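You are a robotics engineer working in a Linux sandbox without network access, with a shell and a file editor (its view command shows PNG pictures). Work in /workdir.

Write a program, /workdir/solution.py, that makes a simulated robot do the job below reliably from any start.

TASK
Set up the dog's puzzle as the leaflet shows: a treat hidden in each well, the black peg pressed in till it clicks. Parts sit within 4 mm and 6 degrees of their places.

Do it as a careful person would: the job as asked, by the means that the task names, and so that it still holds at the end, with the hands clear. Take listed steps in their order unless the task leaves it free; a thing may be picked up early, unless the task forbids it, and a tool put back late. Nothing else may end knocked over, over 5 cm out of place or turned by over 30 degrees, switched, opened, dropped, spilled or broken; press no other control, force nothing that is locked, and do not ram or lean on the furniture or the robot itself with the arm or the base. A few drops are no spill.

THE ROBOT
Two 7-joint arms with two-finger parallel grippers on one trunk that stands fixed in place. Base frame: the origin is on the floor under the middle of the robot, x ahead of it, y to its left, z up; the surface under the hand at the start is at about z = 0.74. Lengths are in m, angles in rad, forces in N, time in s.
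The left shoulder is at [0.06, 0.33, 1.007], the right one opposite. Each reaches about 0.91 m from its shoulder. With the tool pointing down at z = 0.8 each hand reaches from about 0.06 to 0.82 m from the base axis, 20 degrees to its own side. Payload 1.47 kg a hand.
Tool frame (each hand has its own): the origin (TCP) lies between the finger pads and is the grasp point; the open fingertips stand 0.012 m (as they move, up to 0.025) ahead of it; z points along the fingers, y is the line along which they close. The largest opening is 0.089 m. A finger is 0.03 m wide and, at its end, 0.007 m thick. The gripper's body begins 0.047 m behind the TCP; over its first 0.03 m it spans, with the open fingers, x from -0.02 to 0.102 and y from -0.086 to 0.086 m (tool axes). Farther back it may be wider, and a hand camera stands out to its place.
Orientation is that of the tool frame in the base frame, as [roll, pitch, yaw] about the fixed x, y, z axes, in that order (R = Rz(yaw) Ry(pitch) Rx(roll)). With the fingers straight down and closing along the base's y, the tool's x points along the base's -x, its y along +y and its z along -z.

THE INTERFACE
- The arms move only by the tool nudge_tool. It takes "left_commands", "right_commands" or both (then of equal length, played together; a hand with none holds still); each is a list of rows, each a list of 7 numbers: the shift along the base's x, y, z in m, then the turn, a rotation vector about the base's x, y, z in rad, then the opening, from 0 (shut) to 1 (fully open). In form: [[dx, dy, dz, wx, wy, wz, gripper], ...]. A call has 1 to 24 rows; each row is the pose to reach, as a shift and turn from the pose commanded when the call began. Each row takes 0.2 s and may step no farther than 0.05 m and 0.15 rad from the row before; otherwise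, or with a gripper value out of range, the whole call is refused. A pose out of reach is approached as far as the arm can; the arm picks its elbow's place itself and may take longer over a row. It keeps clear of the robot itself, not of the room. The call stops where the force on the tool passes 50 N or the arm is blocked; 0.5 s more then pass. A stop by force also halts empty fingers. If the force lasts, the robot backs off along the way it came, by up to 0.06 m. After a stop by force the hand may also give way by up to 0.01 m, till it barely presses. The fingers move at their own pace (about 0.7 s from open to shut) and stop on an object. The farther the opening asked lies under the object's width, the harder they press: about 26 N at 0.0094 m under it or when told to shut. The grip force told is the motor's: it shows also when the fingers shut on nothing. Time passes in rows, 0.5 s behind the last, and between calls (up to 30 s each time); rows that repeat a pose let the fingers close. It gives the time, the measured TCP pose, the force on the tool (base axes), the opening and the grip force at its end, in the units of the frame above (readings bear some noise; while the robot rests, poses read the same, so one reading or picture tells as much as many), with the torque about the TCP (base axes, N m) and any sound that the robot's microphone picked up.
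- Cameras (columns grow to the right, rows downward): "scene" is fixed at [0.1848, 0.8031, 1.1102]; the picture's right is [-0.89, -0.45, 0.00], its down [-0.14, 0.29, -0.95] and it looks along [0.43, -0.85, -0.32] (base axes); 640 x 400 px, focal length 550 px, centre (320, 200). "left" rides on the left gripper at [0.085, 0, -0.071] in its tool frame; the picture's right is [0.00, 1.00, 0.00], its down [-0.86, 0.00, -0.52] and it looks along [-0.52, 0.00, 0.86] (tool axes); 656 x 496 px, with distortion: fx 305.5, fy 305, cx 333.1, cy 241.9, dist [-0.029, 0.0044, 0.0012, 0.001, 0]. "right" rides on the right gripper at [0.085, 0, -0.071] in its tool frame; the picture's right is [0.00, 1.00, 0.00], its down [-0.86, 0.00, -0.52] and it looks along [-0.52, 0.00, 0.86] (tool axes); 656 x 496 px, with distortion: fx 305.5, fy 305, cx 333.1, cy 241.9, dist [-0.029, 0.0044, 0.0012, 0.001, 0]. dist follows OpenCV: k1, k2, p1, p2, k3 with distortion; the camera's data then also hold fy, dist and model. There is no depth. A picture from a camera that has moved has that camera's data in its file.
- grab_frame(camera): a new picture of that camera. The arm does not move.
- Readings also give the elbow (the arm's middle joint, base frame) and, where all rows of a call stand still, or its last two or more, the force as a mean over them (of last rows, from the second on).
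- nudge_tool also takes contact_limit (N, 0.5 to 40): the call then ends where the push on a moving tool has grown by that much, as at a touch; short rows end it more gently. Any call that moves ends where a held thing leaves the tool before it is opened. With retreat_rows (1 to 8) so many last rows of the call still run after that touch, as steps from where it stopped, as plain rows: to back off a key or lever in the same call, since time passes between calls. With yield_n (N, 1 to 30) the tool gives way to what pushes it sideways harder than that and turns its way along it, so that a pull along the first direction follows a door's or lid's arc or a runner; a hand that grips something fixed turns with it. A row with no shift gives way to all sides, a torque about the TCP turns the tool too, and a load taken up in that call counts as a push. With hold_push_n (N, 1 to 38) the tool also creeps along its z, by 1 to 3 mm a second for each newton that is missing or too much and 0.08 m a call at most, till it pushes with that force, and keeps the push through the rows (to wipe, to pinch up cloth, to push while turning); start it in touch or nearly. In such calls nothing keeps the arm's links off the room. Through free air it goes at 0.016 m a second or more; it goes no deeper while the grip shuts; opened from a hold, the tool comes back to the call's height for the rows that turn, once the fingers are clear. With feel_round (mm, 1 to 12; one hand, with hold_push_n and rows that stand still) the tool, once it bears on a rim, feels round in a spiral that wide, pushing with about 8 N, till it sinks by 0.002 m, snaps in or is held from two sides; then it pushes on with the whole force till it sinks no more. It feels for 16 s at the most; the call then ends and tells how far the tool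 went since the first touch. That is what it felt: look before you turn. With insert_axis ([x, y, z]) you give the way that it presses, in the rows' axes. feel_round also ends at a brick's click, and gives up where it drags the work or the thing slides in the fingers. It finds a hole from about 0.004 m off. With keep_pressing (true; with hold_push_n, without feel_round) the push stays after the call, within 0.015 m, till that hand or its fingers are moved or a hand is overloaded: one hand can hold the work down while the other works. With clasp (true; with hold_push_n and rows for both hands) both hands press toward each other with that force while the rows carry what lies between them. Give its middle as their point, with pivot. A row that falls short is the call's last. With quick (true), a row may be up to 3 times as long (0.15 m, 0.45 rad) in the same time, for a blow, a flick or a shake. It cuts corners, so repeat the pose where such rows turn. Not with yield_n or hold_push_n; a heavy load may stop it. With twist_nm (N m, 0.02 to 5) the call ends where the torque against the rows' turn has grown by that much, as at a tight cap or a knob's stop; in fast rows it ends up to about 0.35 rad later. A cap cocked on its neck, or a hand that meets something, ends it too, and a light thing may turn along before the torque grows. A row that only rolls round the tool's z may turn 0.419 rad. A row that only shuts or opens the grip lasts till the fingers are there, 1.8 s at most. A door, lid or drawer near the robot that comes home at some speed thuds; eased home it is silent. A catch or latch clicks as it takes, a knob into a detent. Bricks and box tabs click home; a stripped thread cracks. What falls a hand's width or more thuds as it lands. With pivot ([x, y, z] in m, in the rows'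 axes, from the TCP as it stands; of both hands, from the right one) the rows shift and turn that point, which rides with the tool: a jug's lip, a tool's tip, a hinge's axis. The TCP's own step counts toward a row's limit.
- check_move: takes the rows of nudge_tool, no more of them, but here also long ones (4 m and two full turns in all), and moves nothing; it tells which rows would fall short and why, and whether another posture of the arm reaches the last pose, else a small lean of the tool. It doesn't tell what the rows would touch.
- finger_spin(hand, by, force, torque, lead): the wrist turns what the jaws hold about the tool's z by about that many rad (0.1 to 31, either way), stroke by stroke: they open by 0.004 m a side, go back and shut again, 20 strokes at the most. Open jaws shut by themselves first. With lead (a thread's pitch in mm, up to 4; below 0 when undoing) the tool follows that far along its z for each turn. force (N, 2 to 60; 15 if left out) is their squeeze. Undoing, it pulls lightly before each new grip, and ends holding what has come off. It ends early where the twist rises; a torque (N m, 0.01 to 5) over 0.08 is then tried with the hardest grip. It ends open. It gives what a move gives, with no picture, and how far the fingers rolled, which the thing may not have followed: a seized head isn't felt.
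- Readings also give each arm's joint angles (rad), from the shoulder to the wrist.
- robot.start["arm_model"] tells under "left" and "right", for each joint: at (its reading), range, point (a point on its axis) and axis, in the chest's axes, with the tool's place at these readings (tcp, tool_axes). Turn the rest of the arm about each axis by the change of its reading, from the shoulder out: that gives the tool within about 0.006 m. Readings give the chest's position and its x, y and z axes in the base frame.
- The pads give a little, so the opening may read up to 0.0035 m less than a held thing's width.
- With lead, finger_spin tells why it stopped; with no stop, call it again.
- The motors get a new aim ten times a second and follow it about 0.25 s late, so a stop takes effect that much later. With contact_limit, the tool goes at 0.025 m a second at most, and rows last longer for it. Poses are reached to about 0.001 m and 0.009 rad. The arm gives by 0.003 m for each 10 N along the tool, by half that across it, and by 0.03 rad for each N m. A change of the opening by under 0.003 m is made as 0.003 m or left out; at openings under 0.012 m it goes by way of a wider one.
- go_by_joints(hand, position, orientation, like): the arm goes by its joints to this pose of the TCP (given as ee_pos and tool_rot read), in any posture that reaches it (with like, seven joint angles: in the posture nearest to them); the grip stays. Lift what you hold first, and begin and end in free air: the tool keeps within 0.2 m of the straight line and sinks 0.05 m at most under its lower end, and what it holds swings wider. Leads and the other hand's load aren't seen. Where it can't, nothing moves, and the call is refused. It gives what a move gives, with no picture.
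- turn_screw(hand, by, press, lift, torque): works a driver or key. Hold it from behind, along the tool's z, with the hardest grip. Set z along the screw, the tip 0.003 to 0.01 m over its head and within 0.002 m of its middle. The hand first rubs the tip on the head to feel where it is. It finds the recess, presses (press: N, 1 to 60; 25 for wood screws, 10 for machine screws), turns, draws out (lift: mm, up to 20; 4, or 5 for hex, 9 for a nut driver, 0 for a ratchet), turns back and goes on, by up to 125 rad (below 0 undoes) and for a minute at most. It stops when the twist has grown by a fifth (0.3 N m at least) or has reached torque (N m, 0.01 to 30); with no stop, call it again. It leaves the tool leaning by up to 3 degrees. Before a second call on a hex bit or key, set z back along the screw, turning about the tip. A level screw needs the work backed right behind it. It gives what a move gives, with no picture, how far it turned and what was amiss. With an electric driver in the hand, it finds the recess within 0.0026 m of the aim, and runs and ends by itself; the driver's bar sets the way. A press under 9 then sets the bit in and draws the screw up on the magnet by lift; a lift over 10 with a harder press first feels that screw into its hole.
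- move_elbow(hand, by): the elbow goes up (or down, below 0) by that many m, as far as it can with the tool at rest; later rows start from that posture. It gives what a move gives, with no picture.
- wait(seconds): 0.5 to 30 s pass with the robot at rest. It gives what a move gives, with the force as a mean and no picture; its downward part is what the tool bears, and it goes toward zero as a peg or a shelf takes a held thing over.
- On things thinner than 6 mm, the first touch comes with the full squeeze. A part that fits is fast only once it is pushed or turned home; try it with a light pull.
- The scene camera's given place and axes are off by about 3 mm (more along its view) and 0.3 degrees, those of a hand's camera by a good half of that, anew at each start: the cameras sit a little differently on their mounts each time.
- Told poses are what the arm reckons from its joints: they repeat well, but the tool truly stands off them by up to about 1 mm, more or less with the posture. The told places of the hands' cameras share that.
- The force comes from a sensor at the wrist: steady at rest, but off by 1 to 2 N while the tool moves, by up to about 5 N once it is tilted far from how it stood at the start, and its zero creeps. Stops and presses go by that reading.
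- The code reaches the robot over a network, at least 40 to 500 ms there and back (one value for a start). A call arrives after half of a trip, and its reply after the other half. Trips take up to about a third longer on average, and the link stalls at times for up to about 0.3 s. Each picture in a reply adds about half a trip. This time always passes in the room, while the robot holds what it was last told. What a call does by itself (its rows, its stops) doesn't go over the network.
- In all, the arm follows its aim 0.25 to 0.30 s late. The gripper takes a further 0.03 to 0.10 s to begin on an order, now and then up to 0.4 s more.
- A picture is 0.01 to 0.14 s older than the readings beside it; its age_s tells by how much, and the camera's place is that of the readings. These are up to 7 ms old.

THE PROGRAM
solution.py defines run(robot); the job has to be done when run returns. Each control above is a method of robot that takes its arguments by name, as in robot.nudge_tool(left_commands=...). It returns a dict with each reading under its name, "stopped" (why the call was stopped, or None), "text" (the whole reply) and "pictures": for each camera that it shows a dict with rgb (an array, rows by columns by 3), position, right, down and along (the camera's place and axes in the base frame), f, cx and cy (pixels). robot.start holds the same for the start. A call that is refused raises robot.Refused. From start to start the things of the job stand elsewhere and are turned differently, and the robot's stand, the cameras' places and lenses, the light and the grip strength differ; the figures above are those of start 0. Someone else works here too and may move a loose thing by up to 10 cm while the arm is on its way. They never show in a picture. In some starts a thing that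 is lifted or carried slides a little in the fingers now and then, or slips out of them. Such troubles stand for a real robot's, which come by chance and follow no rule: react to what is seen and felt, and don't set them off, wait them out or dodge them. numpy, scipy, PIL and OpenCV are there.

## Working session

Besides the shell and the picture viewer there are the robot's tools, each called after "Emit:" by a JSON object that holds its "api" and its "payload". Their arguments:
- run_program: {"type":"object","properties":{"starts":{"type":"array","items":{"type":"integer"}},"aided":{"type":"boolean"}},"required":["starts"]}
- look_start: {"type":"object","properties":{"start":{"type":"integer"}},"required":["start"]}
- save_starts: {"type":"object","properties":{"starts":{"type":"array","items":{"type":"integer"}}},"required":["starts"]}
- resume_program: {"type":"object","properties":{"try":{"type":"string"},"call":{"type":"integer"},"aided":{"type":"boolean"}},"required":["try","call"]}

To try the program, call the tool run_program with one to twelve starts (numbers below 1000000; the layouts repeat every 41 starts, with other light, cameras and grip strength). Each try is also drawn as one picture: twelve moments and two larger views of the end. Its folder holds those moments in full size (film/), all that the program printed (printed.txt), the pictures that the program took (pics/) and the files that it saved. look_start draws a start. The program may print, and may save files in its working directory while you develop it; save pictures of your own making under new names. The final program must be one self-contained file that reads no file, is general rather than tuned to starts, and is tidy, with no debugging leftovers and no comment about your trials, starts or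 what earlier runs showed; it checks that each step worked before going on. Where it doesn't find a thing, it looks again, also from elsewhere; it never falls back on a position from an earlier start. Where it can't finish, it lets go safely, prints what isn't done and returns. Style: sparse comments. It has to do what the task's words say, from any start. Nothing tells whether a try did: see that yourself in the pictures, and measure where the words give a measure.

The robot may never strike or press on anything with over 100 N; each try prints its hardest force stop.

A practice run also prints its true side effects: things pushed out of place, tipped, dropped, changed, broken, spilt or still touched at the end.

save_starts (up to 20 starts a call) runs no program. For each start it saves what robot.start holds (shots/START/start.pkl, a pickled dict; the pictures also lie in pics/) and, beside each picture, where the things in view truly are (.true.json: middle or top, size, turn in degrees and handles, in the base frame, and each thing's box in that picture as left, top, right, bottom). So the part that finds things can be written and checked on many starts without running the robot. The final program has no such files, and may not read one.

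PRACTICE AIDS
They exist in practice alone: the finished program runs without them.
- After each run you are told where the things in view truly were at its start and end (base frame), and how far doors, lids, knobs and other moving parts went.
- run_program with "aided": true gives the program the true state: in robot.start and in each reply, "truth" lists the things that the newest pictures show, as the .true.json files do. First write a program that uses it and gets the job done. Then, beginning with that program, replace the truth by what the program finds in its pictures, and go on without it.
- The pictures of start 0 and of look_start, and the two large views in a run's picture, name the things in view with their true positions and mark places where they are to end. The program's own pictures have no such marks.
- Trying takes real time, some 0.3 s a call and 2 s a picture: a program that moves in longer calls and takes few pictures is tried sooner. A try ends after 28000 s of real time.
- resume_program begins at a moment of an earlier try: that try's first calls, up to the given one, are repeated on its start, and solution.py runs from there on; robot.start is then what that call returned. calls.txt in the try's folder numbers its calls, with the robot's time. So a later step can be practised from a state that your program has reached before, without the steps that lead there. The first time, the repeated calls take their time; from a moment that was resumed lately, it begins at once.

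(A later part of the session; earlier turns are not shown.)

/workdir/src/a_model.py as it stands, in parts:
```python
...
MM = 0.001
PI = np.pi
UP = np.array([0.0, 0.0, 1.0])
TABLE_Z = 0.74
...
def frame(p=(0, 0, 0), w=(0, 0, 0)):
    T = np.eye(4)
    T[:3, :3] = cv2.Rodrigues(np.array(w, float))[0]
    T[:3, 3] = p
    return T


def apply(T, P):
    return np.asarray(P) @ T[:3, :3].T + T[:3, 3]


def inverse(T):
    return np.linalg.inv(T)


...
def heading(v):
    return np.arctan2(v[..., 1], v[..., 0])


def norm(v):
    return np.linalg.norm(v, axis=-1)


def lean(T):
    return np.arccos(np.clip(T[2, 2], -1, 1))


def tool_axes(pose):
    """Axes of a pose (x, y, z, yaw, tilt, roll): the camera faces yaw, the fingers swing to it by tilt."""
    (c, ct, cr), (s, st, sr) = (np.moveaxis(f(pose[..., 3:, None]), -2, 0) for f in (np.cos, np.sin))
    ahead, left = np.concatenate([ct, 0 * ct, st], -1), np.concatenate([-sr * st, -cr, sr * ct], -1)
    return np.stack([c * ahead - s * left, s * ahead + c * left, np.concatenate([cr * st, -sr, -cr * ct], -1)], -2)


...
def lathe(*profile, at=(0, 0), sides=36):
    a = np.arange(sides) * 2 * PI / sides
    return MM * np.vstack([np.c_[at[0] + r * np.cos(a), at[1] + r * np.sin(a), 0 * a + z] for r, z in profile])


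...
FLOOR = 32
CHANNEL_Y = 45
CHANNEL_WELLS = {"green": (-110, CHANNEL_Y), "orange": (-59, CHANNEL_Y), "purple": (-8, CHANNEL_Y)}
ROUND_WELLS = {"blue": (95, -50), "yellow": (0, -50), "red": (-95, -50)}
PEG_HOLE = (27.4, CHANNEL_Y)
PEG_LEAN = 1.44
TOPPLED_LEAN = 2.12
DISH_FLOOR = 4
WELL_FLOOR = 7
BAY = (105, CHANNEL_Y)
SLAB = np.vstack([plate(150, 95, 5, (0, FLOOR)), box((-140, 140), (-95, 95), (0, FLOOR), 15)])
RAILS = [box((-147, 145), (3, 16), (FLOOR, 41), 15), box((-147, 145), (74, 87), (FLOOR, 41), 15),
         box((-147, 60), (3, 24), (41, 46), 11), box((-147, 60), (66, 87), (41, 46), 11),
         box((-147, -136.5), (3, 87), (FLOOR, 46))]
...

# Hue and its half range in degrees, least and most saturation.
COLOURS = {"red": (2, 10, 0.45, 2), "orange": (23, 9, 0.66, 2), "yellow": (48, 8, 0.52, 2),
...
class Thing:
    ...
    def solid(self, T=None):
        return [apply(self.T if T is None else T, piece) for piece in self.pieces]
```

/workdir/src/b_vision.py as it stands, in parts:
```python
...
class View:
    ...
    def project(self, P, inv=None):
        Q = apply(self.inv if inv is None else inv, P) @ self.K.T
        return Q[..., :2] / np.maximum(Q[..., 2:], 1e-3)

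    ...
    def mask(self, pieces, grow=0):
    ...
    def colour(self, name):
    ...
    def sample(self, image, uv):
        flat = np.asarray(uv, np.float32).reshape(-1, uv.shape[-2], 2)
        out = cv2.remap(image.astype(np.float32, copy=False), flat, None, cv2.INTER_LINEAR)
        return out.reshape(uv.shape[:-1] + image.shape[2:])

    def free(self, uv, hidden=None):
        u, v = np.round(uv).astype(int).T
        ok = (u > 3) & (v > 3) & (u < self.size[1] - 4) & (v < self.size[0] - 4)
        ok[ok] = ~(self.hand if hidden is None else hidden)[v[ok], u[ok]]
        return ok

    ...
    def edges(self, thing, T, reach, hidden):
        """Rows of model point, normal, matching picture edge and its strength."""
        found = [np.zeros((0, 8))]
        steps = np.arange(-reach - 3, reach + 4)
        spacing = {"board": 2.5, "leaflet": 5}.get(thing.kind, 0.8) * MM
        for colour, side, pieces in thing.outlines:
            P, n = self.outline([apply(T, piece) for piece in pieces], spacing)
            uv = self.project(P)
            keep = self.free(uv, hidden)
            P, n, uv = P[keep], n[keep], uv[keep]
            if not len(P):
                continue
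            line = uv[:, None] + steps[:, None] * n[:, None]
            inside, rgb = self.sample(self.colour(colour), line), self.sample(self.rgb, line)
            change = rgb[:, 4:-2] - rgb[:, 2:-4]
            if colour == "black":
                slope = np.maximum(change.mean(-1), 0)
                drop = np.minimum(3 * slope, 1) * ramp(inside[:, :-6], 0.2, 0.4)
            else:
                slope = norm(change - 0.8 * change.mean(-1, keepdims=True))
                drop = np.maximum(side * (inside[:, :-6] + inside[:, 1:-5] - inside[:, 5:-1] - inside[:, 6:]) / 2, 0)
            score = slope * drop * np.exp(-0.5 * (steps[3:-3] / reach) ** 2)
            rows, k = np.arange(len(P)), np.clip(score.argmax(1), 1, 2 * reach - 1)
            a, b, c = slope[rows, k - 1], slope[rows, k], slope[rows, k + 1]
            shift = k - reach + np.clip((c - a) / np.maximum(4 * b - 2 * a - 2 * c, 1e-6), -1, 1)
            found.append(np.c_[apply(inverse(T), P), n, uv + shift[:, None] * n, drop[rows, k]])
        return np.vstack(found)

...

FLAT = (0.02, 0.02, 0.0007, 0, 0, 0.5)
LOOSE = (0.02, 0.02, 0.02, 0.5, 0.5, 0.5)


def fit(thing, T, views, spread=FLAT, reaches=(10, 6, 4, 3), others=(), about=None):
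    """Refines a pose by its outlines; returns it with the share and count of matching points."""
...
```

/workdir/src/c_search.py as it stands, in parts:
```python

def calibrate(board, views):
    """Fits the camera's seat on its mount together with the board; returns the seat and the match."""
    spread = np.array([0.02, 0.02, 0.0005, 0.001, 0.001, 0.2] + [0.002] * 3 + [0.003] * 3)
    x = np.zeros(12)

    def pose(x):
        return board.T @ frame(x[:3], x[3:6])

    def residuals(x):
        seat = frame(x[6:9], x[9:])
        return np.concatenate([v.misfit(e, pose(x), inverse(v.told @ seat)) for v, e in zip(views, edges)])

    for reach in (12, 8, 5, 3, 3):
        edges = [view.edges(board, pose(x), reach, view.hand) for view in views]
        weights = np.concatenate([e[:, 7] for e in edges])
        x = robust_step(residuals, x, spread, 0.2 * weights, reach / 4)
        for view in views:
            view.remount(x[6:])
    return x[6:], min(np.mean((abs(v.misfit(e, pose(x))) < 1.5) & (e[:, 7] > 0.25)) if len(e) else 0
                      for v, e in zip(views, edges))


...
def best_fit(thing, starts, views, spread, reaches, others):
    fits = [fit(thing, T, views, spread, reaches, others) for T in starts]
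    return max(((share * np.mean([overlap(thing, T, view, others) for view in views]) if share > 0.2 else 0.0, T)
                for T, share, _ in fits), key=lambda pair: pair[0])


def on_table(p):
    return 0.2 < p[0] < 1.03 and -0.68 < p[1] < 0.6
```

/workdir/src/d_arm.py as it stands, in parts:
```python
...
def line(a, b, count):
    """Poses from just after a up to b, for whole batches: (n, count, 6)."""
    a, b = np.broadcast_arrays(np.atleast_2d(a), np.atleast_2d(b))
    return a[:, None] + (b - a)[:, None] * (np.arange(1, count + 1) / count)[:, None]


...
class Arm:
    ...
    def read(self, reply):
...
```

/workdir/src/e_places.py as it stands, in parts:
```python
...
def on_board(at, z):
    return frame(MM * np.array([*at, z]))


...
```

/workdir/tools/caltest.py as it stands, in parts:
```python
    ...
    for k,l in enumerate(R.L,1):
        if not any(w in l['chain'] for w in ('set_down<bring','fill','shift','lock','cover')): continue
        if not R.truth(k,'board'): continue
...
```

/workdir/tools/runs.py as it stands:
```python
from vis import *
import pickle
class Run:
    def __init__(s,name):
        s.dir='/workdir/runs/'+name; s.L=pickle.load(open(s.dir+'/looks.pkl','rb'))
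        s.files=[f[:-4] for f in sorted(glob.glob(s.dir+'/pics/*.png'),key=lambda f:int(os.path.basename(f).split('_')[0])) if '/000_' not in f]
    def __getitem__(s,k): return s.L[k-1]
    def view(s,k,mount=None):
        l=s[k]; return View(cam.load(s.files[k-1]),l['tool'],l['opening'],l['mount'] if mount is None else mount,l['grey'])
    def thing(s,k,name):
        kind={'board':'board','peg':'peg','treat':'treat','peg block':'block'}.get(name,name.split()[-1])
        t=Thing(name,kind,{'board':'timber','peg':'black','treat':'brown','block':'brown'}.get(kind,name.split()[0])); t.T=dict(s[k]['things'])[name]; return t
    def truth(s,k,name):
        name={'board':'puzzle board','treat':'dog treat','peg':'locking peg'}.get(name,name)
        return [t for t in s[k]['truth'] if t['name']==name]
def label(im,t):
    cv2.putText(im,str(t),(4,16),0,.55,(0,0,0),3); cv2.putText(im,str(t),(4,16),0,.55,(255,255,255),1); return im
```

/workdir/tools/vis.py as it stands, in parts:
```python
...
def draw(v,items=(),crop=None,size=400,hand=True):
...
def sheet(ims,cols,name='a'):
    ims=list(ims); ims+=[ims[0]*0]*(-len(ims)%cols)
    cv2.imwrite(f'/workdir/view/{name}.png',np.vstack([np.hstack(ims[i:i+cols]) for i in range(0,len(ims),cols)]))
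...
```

View /workdir/view/a.png

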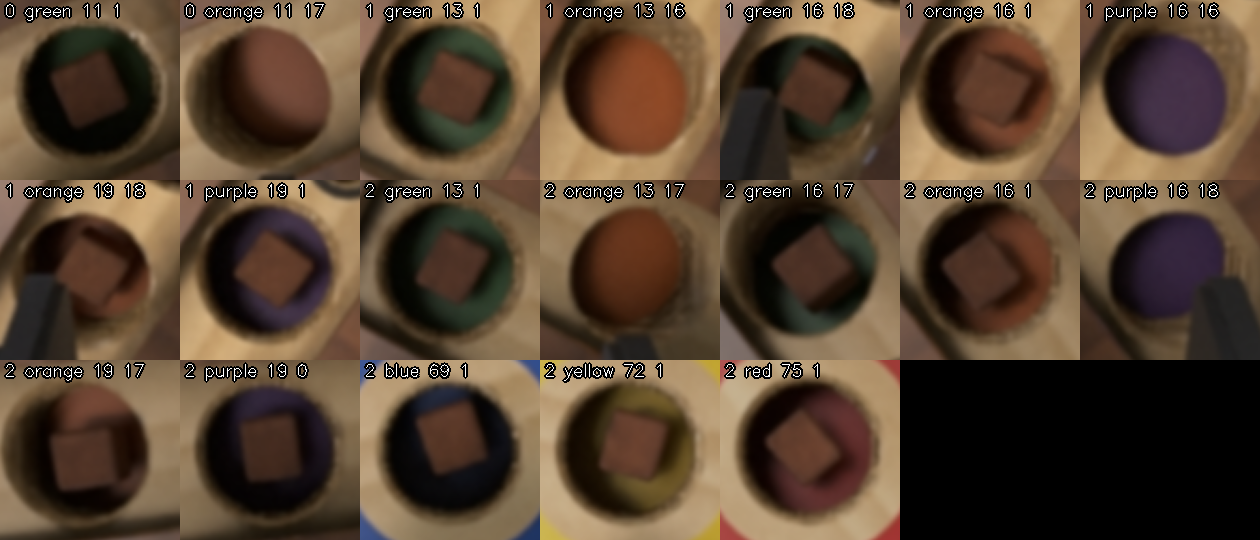

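```bash
cd /workdir/tools; cat > t3.py <<'E'
from runs import *
def squareness(view, T):
    along, across = np.meshgrid(np.linspace(-5, 5, 6), (7, 9.8))
    side = np.stack([across, along, 0*along], -1)*MM
    offs = MM*np.array([(x,y,0) for x in range(-6,7) for y in range(-6,7) if np.hypot(x,y)<6.5])
    turns = np.array([apply(frame(w=UP*a), side) for a in np.arange(60)*PI/30])
    P = offs[:,None,None,None]+turns
    uv = view.project(apply(T,P.reshape(len(offs),-1,3)))
    c = view.sample(np.log(view.rgb+0.04), uv).reshape(len(offs),4,15,2,6,3)
    step = np.median(norm(c[:,:,:,0]-c[:,:,:,1]),-1)
    s=np.sort(step,1)
    return s[:,0].max(), s[:,1].max(), (s[:,0]+s[:,1]).max()/2
W={**CHANNEL_WELLS,**ROUND_WELLS}
out=[]
for name in ('006_start0','007_start0','007_start1','007_start2'):
    try: R=Run(name)
    except Exception as e: continue
    for k,l in enumerate(R.L,1):
        if l['load'] or not any(w in l['chain'] for w in ('fill','calibrate','locate','examine')) or not l['things'] or not R.truth(k,'board'): continue
        v=R.view(k); b=R.thing(k,'board'); T=fit(b,b.T,[v],(0.004,0.004,0.002,0.002,0.002,0.02),(10,6,3,3))[0]
        eye=apply(inverse(T),v.T[:3,3])
        for c,at in W.items():
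            d=eye-MM*np.array([*at,FLOOR]); ang=np.degrees(np.arctan2(norm(d[:2]),d[2]))
            uv=v.project(apply(T,lathe((15,23),at=at)))
            p=apply(T,MM*np.array([*at,15]))
            near=[t['name'] for t in l['truth'] if norm(np.array(t['centre'])[:2]-p[:2])<0.012 and t['name']!='puzzle board']
            if ang<20 and v.free(uv).all() and near in([],['dog treat']):
                out.append((bool(near),c,name[-1],k,round(ang),round(norm(d)*1000),np.array(squareness(v,T@on_board(at,23)))))
for o in sorted(out,key=lambda o:(o[0],o[-1][2])): print(*o)
E
python t3.py
```

```text
False yellow 1 5 12 234 [0.08 0.21 0.13]
False purple 2 5 11 232 [0.11 0.28 0.15]
False yellow 1 2 11 235 [0.11 0.24 0.15]
False yellow 1 6 12 234 [0.15 0.21 0.16]
False yellow 0 4 12 235 [0.1  0.32 0.16]
False orange 1 13 16 174 [0.08 0.3  0.17]
False orange 0 6 18 237 [0.14 0.29 0.17]
False purple 0 5 11 229 [0.06 0.32 0.17]
False orange 2 5 18 239 [0.11 0.31 0.17]
False yellow 0 5 13 231 [0.16 0.27 0.18]
False yellow 0 3 12 236 [0.09 0.32 0.18]
False yellow 1 7 13 235 [0.1  0.29 0.18]
False orange 0 4 19 243 [0.13 0.34 0.18]
False yellow 2 5 13 233 [0.07 0.35 0.18]
False purple 2 3 10 234 [0.09 0.36 0.19]
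False yellow 0 2 13 235 [0.17 0.27 0.19]
False yellow 1 4 13 235 [0.09 0.34 0.19]
False purple 0 2 11 234 [0.12 0.32 0.19]
False purple 0 4 12 235 [0.1  0.36 0.19]
False purple 0 6 12 230 [0.17 0.33 0.19]
False orange 2 3 17 241 [0.07 0.37 0.19]
False yellow 2 6 13 233 [0.17 0.29 0.19]
False purple 1 5 12 234 [0.11 0.33 0.19]
False orange 0 7 19 239 [0.19 0.35 0.2 ]
False purple 1 16 16 174 [0.09 0.38 0.2 ]
False purple 2 4 11 234 [0.09 0.38 0.2 ]
False orange 2 2 18 242 [0.07 0.38 0.2 ]
False orange 0 5 18 236 [0.08 0.38 0.2 ]
False yellow 0 7 12 231 [0.09 0.39 0.2 ]
False yellow 2 4 12 236 [0.06 0.4  0.21]
False orange 2 6 18 239 [0.08 0.38 0.21]
False yellow 0 6 12 230 [0.2  0.33 0.21]
False purple 0 7 12 231 [0.11 0.41 0.21]
False purple 2 7 11 231 [0.09 0.41 0.21]
False orange 2 4 17 241 [0.08 0.41 0.21]
False purple 2 2 10 235 [0.14 0.37 0.21]
False orange 2 7 17 238 [0.09 0.42 0.22]
False yellow 2 3 13 237 [0.08 0.42 0.22]
False yellow 2 2 13 237 [0.09 0.39 0.23]
False purple 0 3 12 236 [0.13 0.44 0.23]
False yellow 2 7 13 233 [0.07 0.43 0.24]
False orange 0 2 18 241 [0.22 0.36 0.24]
False purple 2 6 11 231 [0.2  0.4  0.24]
False orange 0 3 18 243 [0.21 0.36 0.25]
False purple 1 2 12 236 [0.09 0.49 0.26]
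False purple 1 6 12 234 [0.1  0.5  0.26]
False purple 1 3 13 231 [0.08 0.49 0.26]
False purple 0 13 13 233 [0.12 0.46 0.27]
False purple 1 4 11 234 [0.08 0.52 0.27]
False orange 1 5 18 241 [0.24 0.52 0.27]
False orange 1 6 19 242 [0.13 0.49 0.28]
False orange 1 2 19 244 [0.11 0.51 0.28]
False orange 1 4 17 241 [0.12 0.51 0.29]
False purple 1 7 11 233 [0.08 0.56 0.31]
False orange 1 7 18 241 [0.14 0.55 0.32]
False orange 0 11 17 172 [0.19 0.56 0.33]
True green 1 13 1 167 [0.56 1.08 0.6 ]
True yellow 2 72 1 166 [0.61 0.92 0.65]
True orange 1 16 1 168 [0.65 1.09 0.7 ]
True green 0 13 13 233 [0.71 1.01 0.85]
True orange 0 13 1 228 [0.59 1.32 0.87]
True purple 1 19 1 168 [0.85 1.07 0.89]
True orange 0 15 13 204 [0.73 1.21 0.89]
True green 2 16 17 173 [0.78 1.21 0.92]
True red 2 75 1 166 [0.91 1.22 0.98]
True orange 0 14 14 205 [0.84 1.51 1.  ]
True green 2 13 1 165 [0.91 1.2  1.01]
True green 0 15 2 199 [0.76 1.45 1.03]
True orange 2 19 17 173 [0.81 1.53 1.06]
True purple 2 19 0 165 [0.88 1.52 1.08]
True orange 2 16 1 166 [0.9  1.56 1.1 ]
True blue 2 69 1 166 [1.06 1.51 1.2 ]
True green 0 14 1 199 [1.24 1.37 1.28]
True green 0 11 1 165 [1.09 2.09 1.39]
```

```bash
cd /workdir; python - <<'E'
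import re
def sub(path, old, new, count=1):
    s=open(path).read(); assert old in s, (path, old[:50]); open(path,'w').write(s.replace(old,new,count))
a='src/a_model.py'
sub(a,'''def tool_axes(pose):''','''def levelled(T):
    return frame((T[0, 3], T[1, 3], TABLE_Z), UP * heading(T[:3, 0]))


def tool_axes(pose):''')
sub(a,'''PEG_HOLE = (27.4, CHANNEL_Y)
''','''WELLS = {**CHANNEL_WELLS, **ROUND_WELLS}
PEG_HOLE = (27.4, CHANNEL_Y)
PEG_LOOSE, PEG_HOME, PEG_LENGTH = 17, 7, 52
''')
sub(a,'''WELL_FLOOR = 7
''','''WELL_FLOOR = 7
TREAT_HEIGHT = 16
''')
sub(a,'''# Hue and its half''','''
def ring_pieces(at):
    inner, outer = (lathe((r, FLOOR), at=at, sides=16) for r in (28.5, 34))
    return [np.array([inner[i - 1], inner[i], outer[i], outer[i - 1]]) for i in range(16)]


# Hue and its half''')
b='src/b_vision.py'
sub(b,'''FLAT = (0.02, 0.02, 0.0007, 0, 0, 0.5)
''','''FLAT = (0.02, 0.02, 0.0007, 0, 0, 0.5)
LEVEL = (0.02, 0.02, 0.01, 0, 0, 0.5)
''')
sub(b,'''    spread = np.array([0.02, 0.02, 0.0005, 0.001, 0.001, 0.2] + [0.002] * 3 + [0.003] * 3)
    x = np.zeros(12)

    def pose(x):
        return board.T @ frame(x[:3], x[3:6])
''','''    spread = np.array([0.02, 0.02, 0, 0, 0, 0.2, 0.002, 0.002, 0.003, 0.003, 0.003, 0.003])
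    x = np.zeros(12)

    def pose(x):
        return levelled(board.T) @ frame(x[:3], x[3:6])
''')
sub(b,'''def calibrate(board, views):''','''def support(board, T, view, others):
    """The share of matching edges among those that fix the board along, or across, its length."""
    edges = view.edges(board, T, 3, view.hand | view.mask(others, 3))
    misfit = view.misfit(edges, T)
    good = (abs(misfit) < 2) & (edges[:, 7] > 0.2)
    say = [(view.misfit(edges, T @ frame(step)) - misfit) ** 2 for step in MM * np.eye(3)[:2]]
    return min(weight[good].sum() / (weight.sum() + 10) for weight in say)


def calibrate(board, views):''')
c='src/c_search.py'
sub(c,'''def on_table(p):''','''def squares(view, T, span):
    """How sharply a treat's top shows at each mm of a plane: scores, yaws and the places in the plane."""
    x, y = np.mgrid[-span[0] - 12:span[0] + 13, -span[1] - 12:span[1] + 13]
    places = MM * np.stack([x, y, 0 * x], -1)
    image = np.log(view.sample(view.rgb, view.project(apply(T, places))) + 0.04)
    u, v = np.mgrid[-12:13, -12:13]
    yaws, sides = np.arange(60) * PI / 30, []
    for yaw in yaws:
        out, along = u * np.cos(yaw) + v * np.sin(yaw), v * np.cos(yaw) - u * np.sin(yaw)
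        inner, outer = (np.maximum(1 - abs(out - d), 0) * (abs(along) < 5.5) for d in (7, 9.8))
        sides.append(norm(cv2.filter2D(image, -1, inner / inner.sum() - outer / outer.sum()))[12:-12, 12:-12])
    weakest = np.array(sides).reshape(4, 15, *sides[0].shape).min(0)
    return weakest.max(0), yaws[weakest.argmax(0)], places[12:-12, 12:-12]


def on_table(p):''')
E
cd tools; cat > t4.py <<'E'
from runs import *
import re
src=open('t3.py').read()
def squareness(view,T):
    s,y,p=squares(view,T,(7,7)); return [s[norm(p)<0.0072].max()]*3
exec(src[src.index('W={'):].replace('print(*o)','print(o[0],o[1],o[4],o[5],o[6][0].round(2),end="; ")'))
M={'007_start1':dict(right=[-0.39,-0.14,-1.97,2.03,-0.17,0.12],left=[0.14,-0.55,-0.96,0.21,-1.66,-0.24]),'007_start2':dict(right=[-0.83,-0.67,1.87,-0.5,1.86,0.25],left=[-0.34,0.69,5.49,0.42,1.66,0.25])}
print()
for name in M:
    R=Run(name); res=[]
    for k,l in enumerate(R.L,1):
        if not any(w in l['chain'] for w in ('set_down<bring','fill','shift','lock','cover')) or not R.truth(k,'board'): continue
        v=R.view(k,MM*np.array(M[name][l['side']])); b=R.thing(k,'board'); tr=R.truth(k,'board')[0]
        oth=[p for n,T_ in l['things'] if n not in('board','leaflet') for p in R.thing(k,n).solid(l['tool']@l['held'] if n==l['load'] else T_)]
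        T0=levelled(b.T); T0[:2,3]=tr['centre'][:2]; r=[]
        for d in (0,0.012,0.03,-0.05,0.095):
            T1,s,c=fit(b,T0@frame((d,0,0)),[v],(0.004,0.004,0.0007,0.001,0.001,0.02),(10,6,3,3),oth)
            r+=[(round(s,2),round(support(b,T1,v,oth),2),round(norm(T1[:2,3]-T0[:2,3])*1000))]
        res.append((r[0][1],k,l['load'],r[0][0],max([x for x in r if x[2]>3],key=lambda x:x[1])))
    for r in sorted(res,key=lambda r:r[0])[:12]: print(name,*r)
    print('worst wrong',sorted([r[-1] for r in res],key=lambda x:-x[1])[:4])
E
python t4.py | sed 's/np.float64//g'
```

```text
Traceback (most recent call last):
  File "<stdin>", line 31, in <module>
  File "<stdin>", line 3, in sub
AssertionError: ('src/b_vision.py', '    spread = np.array([0.02, 0.02, 0.0005, 0.001, ')
Traceback (most recent call last):
  File "/workdir/tools/t4.py", line 6, in <module>
    exec(src[src.index('W={'):].replace('print(*o)','print(o[0],o[1],o[4],o[5],o[6][0].round(2),end="; ")'))
    ~~~~^^^^^^^^^^^^^^^^^^^^^^^^^^^^^^^^^^^^^^^^^^^^^^^^^^^^^^^^^^^^^^^^^^^^^^^^^^^^^^^^^^^^^^^^^^^^^^^^^^^^
  File "<string>", line 16, in <module>
  File "/workdir/tools/t4.py", line 5, in squareness
    s,y,p=squares(view,T,(7,7)); return [s[norm(p)<0.0072].max()]*3
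          ^^^^^^^
NameError: name 'squares' is not defined. Did you mean: 'squareness'?
```

```bash
cd /workdir; grep -n "def calibrate" src/*; python - <<'E'
def sub(path, old, new, count=1):
    s=open(path).read(); assert old in s, (path, old[:50]); open(path,'w').write(s.replace(old,new,count))
b=c='src/c_search.py'
sub(b,'''    spread = np.array([0.02, 0.02, 0.0005, 0.001, 0.001, 0.2] + [0.002] * 3 + [0.003] * 3)
    x = np.zeros(12)

    def pose(x):
        return board.T @ frame(x[:3], x[3:6])
''','''    spread = np.array([0.02, 0.02, 0, 0, 0, 0.2, 0.002, 0.002, 0.003, 0.003, 0.003, 0.003])
    x = np.zeros(12)

    def pose(x):
        return levelled(board.T) @ frame(x[:3], x[3:6])
''')
sub(b,'''def calibrate(board, views):''','''def support(board, T, view, others):
    """The share of matching edges among those that fix the board along, or across, its length."""
    edges = view.edges(board, T, 3, view.hand | view.mask(others, 3))
    misfit = view.misfit(edges, T)
    good = (abs(misfit) < 2) & (edges[:, 7] > 0.2)
    say = [(view.misfit(edges, T @ frame(step)) - misfit) ** 2 for step in MM * np.eye(3)[:2]]
    return min(weight[good].sum() / (weight.sum() + 10) for weight in say)


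def calibrate(board, views):''')
sub(c,'''def on_table(p):''','''def squares(view, T, span):
    """How sharply a treat's top shows at each mm of a plane: scores, yaws and the places in the plane."""
    x, y = np.mgrid[-span[0] - 12:span[0] + 13, -span[1] - 12:span[1] + 13]
    places = MM * np.stack([x, y, 0 * x], -1)
    image = np.log(view.sample(view.rgb, view.project(apply(T, places))) + 0.04)
    u, v = np.mgrid[-12:13, -12:13]
    yaws, sides = np.arange(60) * PI / 30, []
    for yaw in yaws:
        out, along = u * np.cos(yaw) + v * np.sin(yaw), v * np.cos(yaw) - u * np.sin(yaw)
        inner, outer = (np.maximum(1 - abs(out - d), 0) * (abs(along) < 5.5) for d in (7, 9.8))
        sides.append(norm(cv2.filter2D(image, -1, inner / inner.sum() - outer / outer.sum()))[12:-12, 12:-12])
    weakest = np.array(sides).reshape(4, 15, *sides[0].shape).min(0)
    return weakest.max(0), yaws[weakest.argmax(0)], places[12:-12, 12:-12]


def on_table(p):''')
E
cd tools; python t4.py | sed 's/np.float64//g'
```

```text
src/c_search.py:2:def calibrate(board, views):
src/h_job.py:60:    def calibrate(self, arm):
False purple 11 229 0.06; False yellow 13 233 0.08; False yellow 12 234 0.08; False orange 16 174 0.08; False orange 18 236 0.08; False purple 16 174 0.08; False yellow 13 235 0.08; False yellow 12 231 0.08; False yellow 12 236 0.09; False yellow 12 235 0.09; False yellow 13 235 0.1; False yellow 13 237 0.1; False yellow 11 235 0.1; False purple 10 234 0.1; False yellow 13 237 0.1; False purple 11 234 0.11; False orange 18 239 0.11; False purple 11 231 0.11; False orange 19 243 0.11; False purple 12 234 0.12; False purple 11 232 0.12; False purple 11 234 0.12; False yellow 13 233 0.12; False purple 12 231 0.12; False purple 11 234 0.12; False orange 18 239 0.12; False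 purple 12 236 0.13; False purple 12 234 0.13; False yellow 12 236 0.13; False purple 11 233 0.13; False purple 12 235 0.13; False orange 17 241 0.14; False purple 10 235 0.15; False orange 18 237 0.15; False orange 18 242 0.15; False purple 12 236 0.15; False yellow 12 234 0.15; False yellow 13 233 0.16; False orange 17 241 0.17; False yellow 13 231 0.17; False purple 12 230 0.17; False orange 19 244 0.17; False yellow 13 235 0.18; False orange 17 238 0.18; False purple 13 231 0.18; False orange 17 241 0.18; False orange 19 242 0.19; False orange 19 239 0.19; False yellow 12 230 0.21; False orange 18 243 0.21; False purple 11 231 0.21; False orange 18 241 0.21; False orange 18 241 0.21; False purple 13 233 0.25; False orange 17 172 0.28; False orange 18 241 0.36; True orange 1 228 0.52; True yellow 1 166 0.55; True green 1 167 0.59; True orange 1 168 0.62; True green 13 233 0.68; True purple 0 165 0.75; True green 1 165 0.79; True red 1 166 0.79; True orange 17 173 0.81; True orange 1 166 0.81; True orange 13 204 0.82; True green 2 199 0.82; True green 17 173 0.82; True orange 14 205 0.88; True purple 1 168 0.94; True blue 1 166 0.96; True green 1 165 1.02; True green 1 199 1.19; 
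007_start1 0.85 21 green slider 0.91 ((0.45), (0.04), 47)
007_start1 0.88 25 orange slider 0.91 ((0.45), (0.05), 48)
007_start1 0.9 22 None 0.92 ((0.42), (0.04), 29)
007_start1 0.91 18 treat 0.93 ((0.47), (0.08), 27)
007_start1 0.92 30 None 0.9 ((0.29), (0.06), 53)
007_start1 0.94 15 treat 0.95 ((0.49), (0.04), 25)
007_start1 0.94 23 None 0.94 ((0.33), (0.07), 90)
007_start1 0.94 26 None 0.95 ((0.43), (0.07), 52)
007_start1 0.94 27 None 0.98 ((0.38), (0.03), 51)
007_start1 0.94 29 purple slider 0.92 ((0.33), (0.04), 52)
007_start1 0.95 13 None 0.98 ((0.44), (0.11), 29)
007_start1 0.96 19 None 0.98 ((0.51), (0.11), 30)
worst wrong [((0.44), (0.11), 29), ((0.51), (0.11), 30), ((0.47), (0.08), 27), ((0.33), (0.07), 90)]
007_start2 0.51 46 peg 1.0 ((0.71), (0.5), 4)
007_start2 0.65 61 peg 0.57 ((0.31), (0.05), 52)
007_start2 0.66 62 peg 0.56 ((0.36), (0.01), 26)
007_start2 0.68 53 peg 0.48 ((0.22), (0.1), 48)
007_start2 0.69 63 peg 0.57 ((0.31), (0.05), 51)
007_start2 0.78 60 peg 0.77 ((0.31), (0.05), 51)
007_start2 0.82 38 peg 0.65 ((0.36), (0.03), 29)
007_start2 0.83 52 peg 0.55 ((0.33), (0.02), 25)
007_start2 0.86 37 peg 0.74 ((0.36), (0.02), 27)
007_start2 0.86 39 peg 0.7 ((0.38), (0.03), 28)
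007_start2 0.86 40 peg 0.67 ((0.36), (0.04), 28)
007_start2 0.87 65 None 0.88 ((0.34), (0.04), 53)
worst wrong [((0.71), (0.5), 4), ((0.59), (0.29), 11), ((0.57), (0.22), 11), ((0.5), (0.12), 29)]
```

```bash
cd /workdir; python - <<'E'
def sub(path, old, new, count=1):
    s=open(path).read(); assert old in s, (path, old[:50]); open(path,'w').write(s.replace(old,new,count))
sub('src/a_model.py','(28.5, 34))','(29.5, 34))')
sub('src/b_vision.py','''            score = slope * drop * np.exp''','''            drop = drop * self.free(line[:, 3:-3].reshape(-1, 2), hidden).reshape(drop.shape)
            score = slope * drop * np.exp''')
E
cd tools; cat > t5.py <<'E'
from runs import *
M={'007_start1':dict(right=[-0.39,-0.14,-1.97,2.03,-0.17,0.12],left=[0.14,-0.55,-0.96,0.21,-1.66,-0.24]),'007_start2':dict(right=[-0.83,-0.67,1.87,-0.5,1.86,0.25],left=[-0.34,0.69,5.49,0.42,1.66,0.25])}
ims=[]; rng=np.random.default_rng(0)
for name,ks,nm in (('007_start2',(77,78,79,81,83,84),'blue lid'),('007_start1',(22,26,30),None)):
  R=Run(name)
  for k in ks:
    l=R[k]; v=R.view(k,MM*np.array(M[name][l['side']])); b=R.thing(k,'board'); tr=R.truth(k,'board')[0]
    n=nm or {22:'green slider',26:'orange slider',30:'purple slider'}[k]
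    oth=[p for n_,T_ in l['things'] if n_ not in('board','leaflet') for p in R.thing(k,n_).solid(l['tool']@l['held'] if n_==l['load'] else T_)]
    B=fit(b,levelled(b.T),[v],(0.004,0.004,0.0007,0.001,0.001,0.02),(10,6,3,3),oth)[0]
    th=R.thing(k,n); t=R.truth(k,n)[0]; T0=frame(np.array(t['centre'])-th.middle,UP*np.radians(t['yaw']))
    others=[apply(B,p) for p in (ring_pieces(ROUND_WELLS['blue']) if nm else RAILS)]
    print(name,k,l['chain'],t['centre'],t['tilt'])
    for o in ([],others):
      for spread in (FLAT,LEVEL,(0.004,0.004,0.004,.08,.08,.08)):
        r=[]
        for i in range(3):
            S=T0@frame(rng.normal(0,.002,3)*(1,1,spread!=FLAT)*(i>0),rng.normal(0,.06,3)*(spread[3]>0)*(i>0))
            sc,T=best_fit(th,[S],[v],spread,(12,8,5,3,3),o)
            r.append('%.2f %s %.0f'%(sc,np.round((apply(T,th.middle)-t['centre'])*1000,1),np.degrees(lean(T))))
        print('   ',len(o),' | '.join(r))
    v.hand=v.hand|v.mask(others,3)
    ims.append(label(draw(v,[(th,T)],(v.project(t['centre']),110),400),k))
sheet(ims,3)
E
python t5.py
```

```text
007_start2 77 set_down<bring [0.502, -0.18, 0.82] 4
    0 0.75 [ 1.3 -1.6 -0. ] 0 | 0.73 [ 1.3 -1.6 -0. ] 0 | 0.76 [ 1.3 -1.6  0. ] 0
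    0 0.73 [ 1.3 -1.7 -0.1] 0 | 0.74 [ 1.3 -1.6 -0.1] 0 | 0.73 [ 1.3 -1.7 -0.2] 0
    0 0.84 [ 0.7 -1.4 -0.5] 5 | 0.84 [ 0.8 -1.1 -0.1] 6 | 0.84 [ 0.6 -1.4 -0.6] 5
    16 0.83 [ 1.3 -1.6 -0. ] 0 | 0.81 [ 1.3 -1.6 -0. ] 0 | 0.81 [ 1.3 -1.6 -0. ] 0
    16 0.82 [ 1.3 -1.7 -0.2] 0 | 0.82 [ 1.3 -1.6 -0.1] 0 | 0.81 [ 1.3 -1.6 -0.1] 0
    16 0.94 [ 0.7 -1.4 -0.5] 5 | 0.93 [ 0.6 -1.4 -0.6] 5 | 0.93 [ 0.6 -1.6 -0.9] 4
007_start2 78 cover<insist [0.502, -0.179, 0.784] 0
    0 0.43 [ 0.  -1.8  0.2] 0 | 0.43 [ 0.  -1.8  0.3] 0 | 0.42 [ 0.  -1.8  0.4] 0
    0 0.45 [ 1.9  1.3 11.2] 0 | 0.44 [ 1.4  2.2 12.1] 0 | 0.44 [ 2.   1.3 11.2] 0
    0 0.56 [1.3 0.4 7.1] 4 | 0.59 [1.1 0.5 7. ] 4 | 0.49 [ 1.2 11.8 17.6] 13
    16 0.93 [-0.  -1.8 -0.3] 0 | 0.94 [-0.  -1.8 -0.3] 0 | 0.93 [-0.  -1.8 -0.2] 0
    16 0.89 [-0.5 -2.5 -3. ] 0 | 0.89 [-0.5 -2.5 -3. ] 0 | 0.90 [-0.5 -2.5 -3. ] 0
    16 0.89 [-0.5 -2.3 -2.4] 1 | 0.87 [-1.  -2.4 -3. ] 4 | 0.89 [-0.6 -2.5 -3. ] 1
007_start2 79 take<bring [0.502, -0.179, 0.784] 0
    0 0.48 [ 0.3 -0.2  0.6] 0 | 0.48 [ 0.3 -0.2  0.6] 0 | 0.48 [ 0.3 -0.2  0.6] 0
    0 0.47 [ 3.2 -1.7 10.1] 0 | 0.45 [ 3.2 -1.6 10.1] 0 | 0.47 [ 3.2 -1.7 10.1] 0
    0 0.61 [ 2.1 -1.2  5.5] 4 | 0.62 [ 1.8 -1.6  5.3] 5 | 0.60 [ 1.9 -1.6  5.4] 5
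    16 0.97 [ 0.2 -0.2 -0.1] 0 | 0.97 [ 0.2 -0.2 -0.1] 0 | 0.97 [ 0.2 -0.2 -0.2] 0
    16 0.99 [-0.3  0.1 -2. ] 0 | 0.96 [-0.3  0.1 -2.1] 0 | 0.99 [-0.3  0.1 -1.9] 0
    16 0.96 [-0.8  0.1 -2.7] 3 | 0.98 [-0.5 -0.2 -1.7] 2 | 0.96 [-0.9 -0.2 -2.5] 4
007_start2 81 cover<insist [0.502, -0.179, 0.784] 0
    0 0.32 [-2.8  2.1  0.4] 0 | 0.32 [-2.7  2.2  0.4] 0 | 0.32 [-2.7  2.1  0.5] 0
    0 0.52 [ 2.9 -2.2 11.9] 0 | 0.54 [ 2.9 -2.1 11.8] 0 | 0.53 [ 3.  -2.1 11.9] 0
    0 0.54 [ 2.4 -2.  10.5] 1 | 0.55 [ 2.5 -1.8 10.3] 1 | 0.56 [ 2.3 -1.8 10.2] 1
    16 0.92 [ 0.1 -0.2 -0.2] 0 | 0.92 [ 0.1 -0.2 -0.2] 0 | 0.92 [ 0.1 -0.2 -0.2] 0
    16 0.93 [-0.7  0.5 -4. ] 0 | 0.93 [-0.7  0.5 -4.1] 0 | 0.93 [-0.7  0.4 -3.8] 0
    16 0.93 [-0.7  0.3 -3.1] 1 | 0.90 [-0.4  1.  -3.2] 5 | 0.89 [-0.7  1.  -3.6] 5
007_start2 83 set_down<bring [0.502, -0.178, 0.813] 7
    0 0.78 [ 0.8 -1.1  0.5] 0 | 0.78 [ 0.8 -1.1  0.5] 0 | 0.77 [ 0.8 -1.1  0.5] 0
    0 0.77 [ 0.9 -1.2  0.7] 0 | 0.77 [ 0.9 -1.2  0.7] 0 | 0.76 [ 1.  -1.2  0.7] 0
    0 0.78 [ 0.5 -0.8 -0.5] 3 | 0.64 [ 1.8 -4.9  4.6] 18 | 0.77 [ 0.6 -0.9 -0.4] 3
    16 0.88 [ 0.8 -1.1  0.4] 0 | 0.90 [ 0.8 -1.1  0.4] 0 | 0.87 [ 0.8 -1.1  0.4] 0
    16 0.87 [ 0.9 -1.2  0.6] 0 | 0.88 [ 0.9 -1.2  0.6] 0 | 0.85 [ 0.9 -1.2  0.6] 0
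    16 0.89 [ 0.5 -0.8 -0.5] 3 | 0.89 [ 0.6 -0.9 -0.3] 2 | 0.90 [ 0.5 -0.8 -0.4] 3
007_start2 84 set_down<bring [0.501, -0.179, 0.799] 7
    0 0.69 [ 1.6 -1.3  0.5] 0 | 0.69 [ 1.6 -1.3  0.5] 0 | 0.69 [ 1.6 -1.3  0.5] 0
    0 0.69 [ 1.7 -1.4  0.7] 0 | 0.68 [ 1.7 -1.4  0.7] 0 | 0.68 [ 1.7 -1.4  0.7] 0
    0 0.68 [ 1.5 -1.3  0.2] 1 | 0.69 [ 1.4 -1.2 -0.1] 2 | 0.70 [ 1.2 -1.1 -0.5] 3
    16 0.95 [ 1.6 -1.3  0.4] 0 | 0.95 [ 1.6 -1.3  0.4] 0 | 0.96 [ 1.6 -1.3  0.4] 0
    16 0.96 [ 1.7 -1.4  0.7] 0 | 0.96 [ 1.7 -1.4  0.7] 0 | 0.96 [ 1.7 -1.4  0.7] 0
    16 0.95 [ 1.4 -1.2 -0.1] 2 | 0.95 [ 1.6 -1.3  0.4] 1 | 0.95 [ 0.8 -0.7 -1.8] 6
007_start1 22 take<shift [0.574, -0.007, 0.789] 0
    0 0.74 [-0.  -0.4 -1.1] 0 | 0.74 [-0.  -0.4 -1.1] 0 | 0.74 [-0.  -0.4 -1.1] 0
    0 0.90 [-0.3 -2.3 -3.3] 0 | 0.92 [-0.3 -2.4 -3.4] 0 | 0.92 [-0.3 -2.4 -3.4] 0
    0 0.87 [-0.7 -2.7 -1.9] 3 | 0.87 [-0.6 -2.7 -1.8] 4 | 0.88 [-0.6 -2.6 -1.9] 3
    5 0.97 [ 0.   0.  -0.6] 0 | 0.97 [ 0.   0.  -0.6] 0 | 0.97 [ 0.  -0.  -0.6] 0
    5 0.98 [ 0.1  0.2 -1.3] 0 | 0.98 [ 0.1  0.2 -1.3] 0 | 0.98 [ 0.1  0.2 -1.3] 0
    5 0.97 [ 0.1  0.1 -1.2] 0 | 0.98 [ 0.7  0.4 -0.6] 3 | 0.97 [2.3 1.6 0.3] 7
007_start1 26 take<shift [0.576, -0.007, 0.789] 0
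    0 0.78 [-0.1 -0.2 -0.5] 0 | 0.79 [-0.1 -0.2 -0.5] 0 | 0.78 [-0.1 -0.2 -0.5] 0
    0 0.79 [-0.3 -0.3 -1. ] 0 | 0.78 [-0.4 -0.3 -1.1] 0 | 0.79 [-0.4 -0.4 -1.1] 0
    0 0.75 [-0.3  0.1 -0.7] 1 | 0.75 [-0.3  0.2 -0.8] 1 | 0.76 [-0.3  0.1 -0.7] 1
    5 0.58 [-0.7 -2.4 -0.6] 0 | 0.63 [-0.7 -2.4 -0.6] 0 | 0.62 [-0.7 -2.4 -0.7] 0
    5 0.61 [-1.2 -2.3 -1.8] 0 | 0.61 [-1.2 -2.3 -1.9] 0 | 0.61 [-1.2 -2.3 -1.8] 0
    5 0.70 [-1.1 -1.8 -2.3] 1 | 0.73 [-1.  -1.7 -2.3] 2 | 0.63 [-1.3 -2.6 -2.5] 2
007_start1 30 take<shift [0.576, -0.007, 0.789] 0
    0 0.59 [-0.7  1.  -1.8] 0 | 0.59 [-0.7  1.  -1.8] 0 | 0.59 [-0.7  1.  -1.8] 0
    0 0.58 [-3.5  2.5 -7.4] 0 | 0.58 [-3.5  2.5 -7.4] 0 | 0.58 [-3.5  2.5 -7.4] 0
    0 0.68 [-3.2  1.6 -4. ] 4 | 0.67 [-3.2  1.6 -3.9] 4 | 0.67 [-3.2  1.6 -3.9] 4
    5 0.47 [-1.7  1.2 -0.4] 0 | 0.47 [-1.7  1.2 -0.4] 0 | 0.46 [-1.7  1.2 -0.3] 0
    5 0.77 [-3.9  2.6 -8.3] 0 | 0.77 [-3.9  2.6 -8.3] 0 | 0.77 [-3.9  2.6 -8.3] 0
    5 0.77 [-3.7  2.5 -7.9] 0 | 0.77 [-3.6  2.4 -7.8] 0 | 0.77 [-3.8  2.4 -8. ] 1
```

View /workdir/view/a.png

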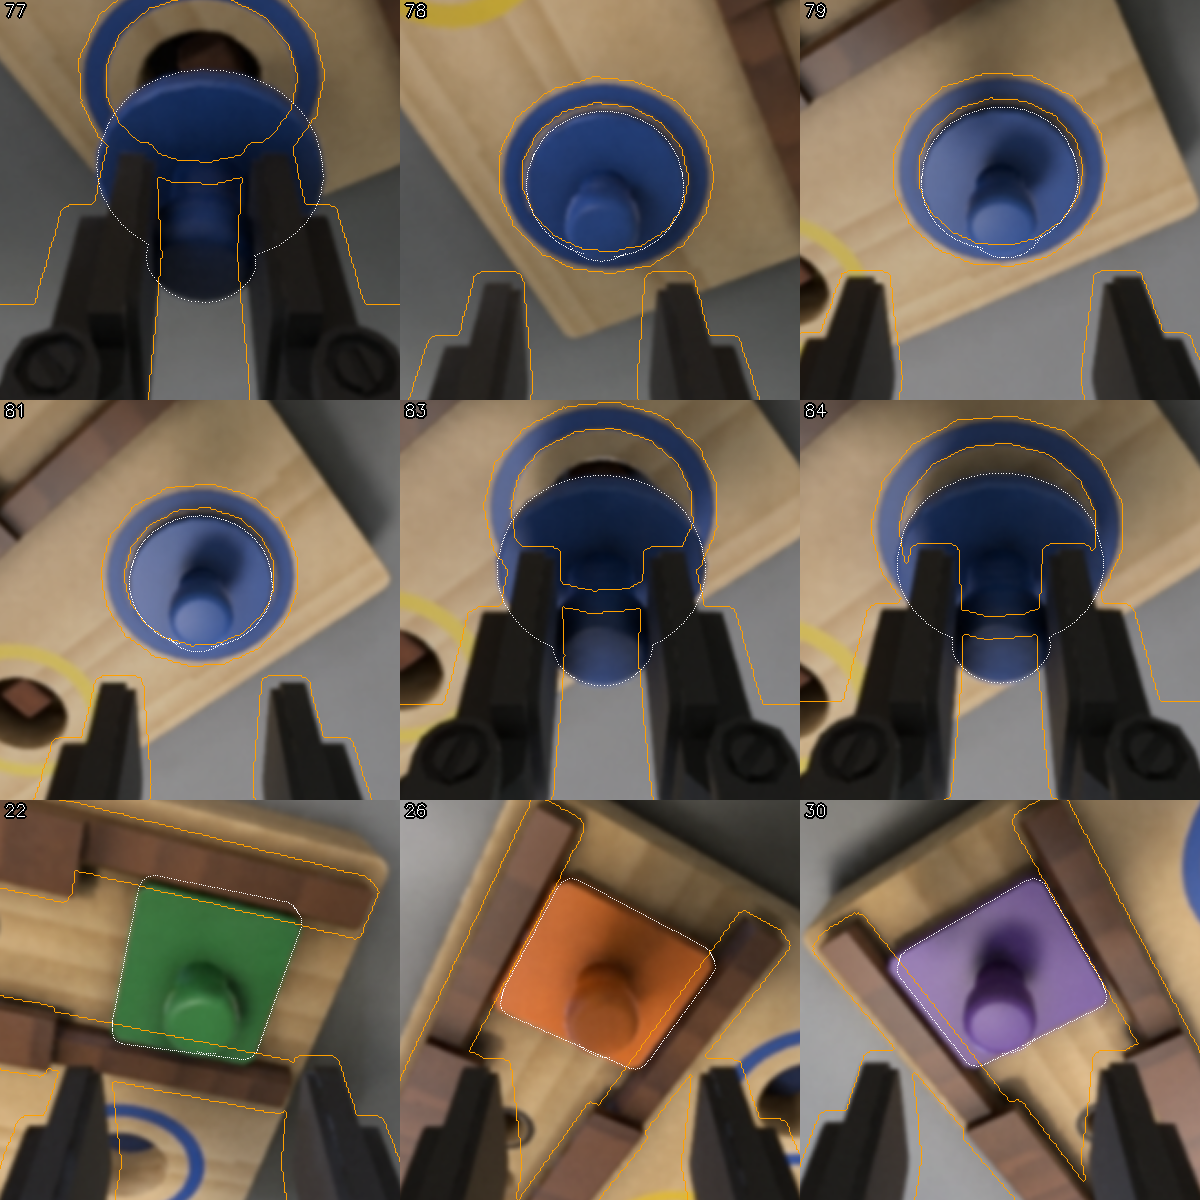

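```bash
cd /workdir/tools; cat > t6.py <<'E'
from runs import *
R=Run('007_start1'); ims=[]
for k,n in ((26,'orange slider'),(30,'purple slider'),(22,'green slider')):
    v=R.view(k,MM*np.array([-0.39,-0.14,-1.97,2.03,-0.17,0.12])); th=R.thing(k,n); t=R.truth(k,n)[0]; T0=frame(np.array(t['centre'])-th.middle,UP*np.radians(t['yaw']))
    c=v.project(t['centre'])
    e=apply(inverse(T0),v.T[:3,3]); s=np.sign(e[0])
    uv=v.project(apply(T0,MM*np.array([(s*20,0,7),(s*25,0,7),(s*25,0,5),(s*25,0,3.5),(s*25,0,2),(s*25,0,0),(s*27,0,0),(s*30,0,0)])))
    print(n,e*1000); print(np.c_[uv,v.sample(v.hsv,uv),v.sample(v.colour(th.colour),uv)])
    ims.append(draw(v,[(th,T0)],(c,80),400,False))
    v.rgb=np.repeat(v.colour(th.colour)[...,None],3,2)*1.6; ims.append(draw(v,[(th,T0)],(c,80),400,False))
sheet(ims[::2]+ims[1::2],3)
E
python t6.py
```

```text
orange slider [-74.86 -41.61 162.71]
[[351.4  202.42  24.14   0.84   0.88   1.  ]
 [356.06 194.99  23.96   0.81   0.86   1.  ]
 [355.82 193.6   23.99   0.81   0.79   1.  ]
 [355.65 192.57  24.13   0.79   0.75   1.  ]
 [355.47 191.56  24.24   0.76   0.71   1.  ]
 [355.25 190.24  24.9    0.73   0.64   0.94]
 [357.08 187.29  32.25   0.54   0.54   0.  ]
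 [359.86 182.81  33.54   0.47   0.77   0.  ]]
purple slider [-73.44  44.59 162.02]
[[315.2  205.4  271.16   0.26   1.14   0.41]
 [310.19 198.19 275.8    0.33   0.74   0.94]
 [310.43 196.78 286.79   0.34   0.55   0.76]
 [310.61 195.74 300.14   0.32   0.46   0.2 ]
 [310.79 194.71 318.57   0.3    0.43   0.  ]
 [311.02 193.37 344.05   0.28   0.44   0.  ]
 [309.05 190.51  31.44   0.43   0.59   0.  ]
 [306.07 186.16  33.15   0.42   0.98   0.  ]]
green slider [-19.    83.2  161.31]
[[298.12 223.52 124.25   0.5    0.94   1.  ]
 [289.42 221.73  71.52   0.35   0.96   0.06]
 [289.85 220.13  76.37   0.35   0.99   0.  ]
 [290.17 218.95  78.09   0.34   1.01   0.13]
 [290.48 217.79  79.61   0.34   1.01   0.22]
 [290.89 216.26  82.95   0.34   1.     0.05]
 [287.51 215.56  34.71   0.44   1.22   0.  ]
 [282.43 214.5   35.37   0.44   1.32   0.  ]]
```

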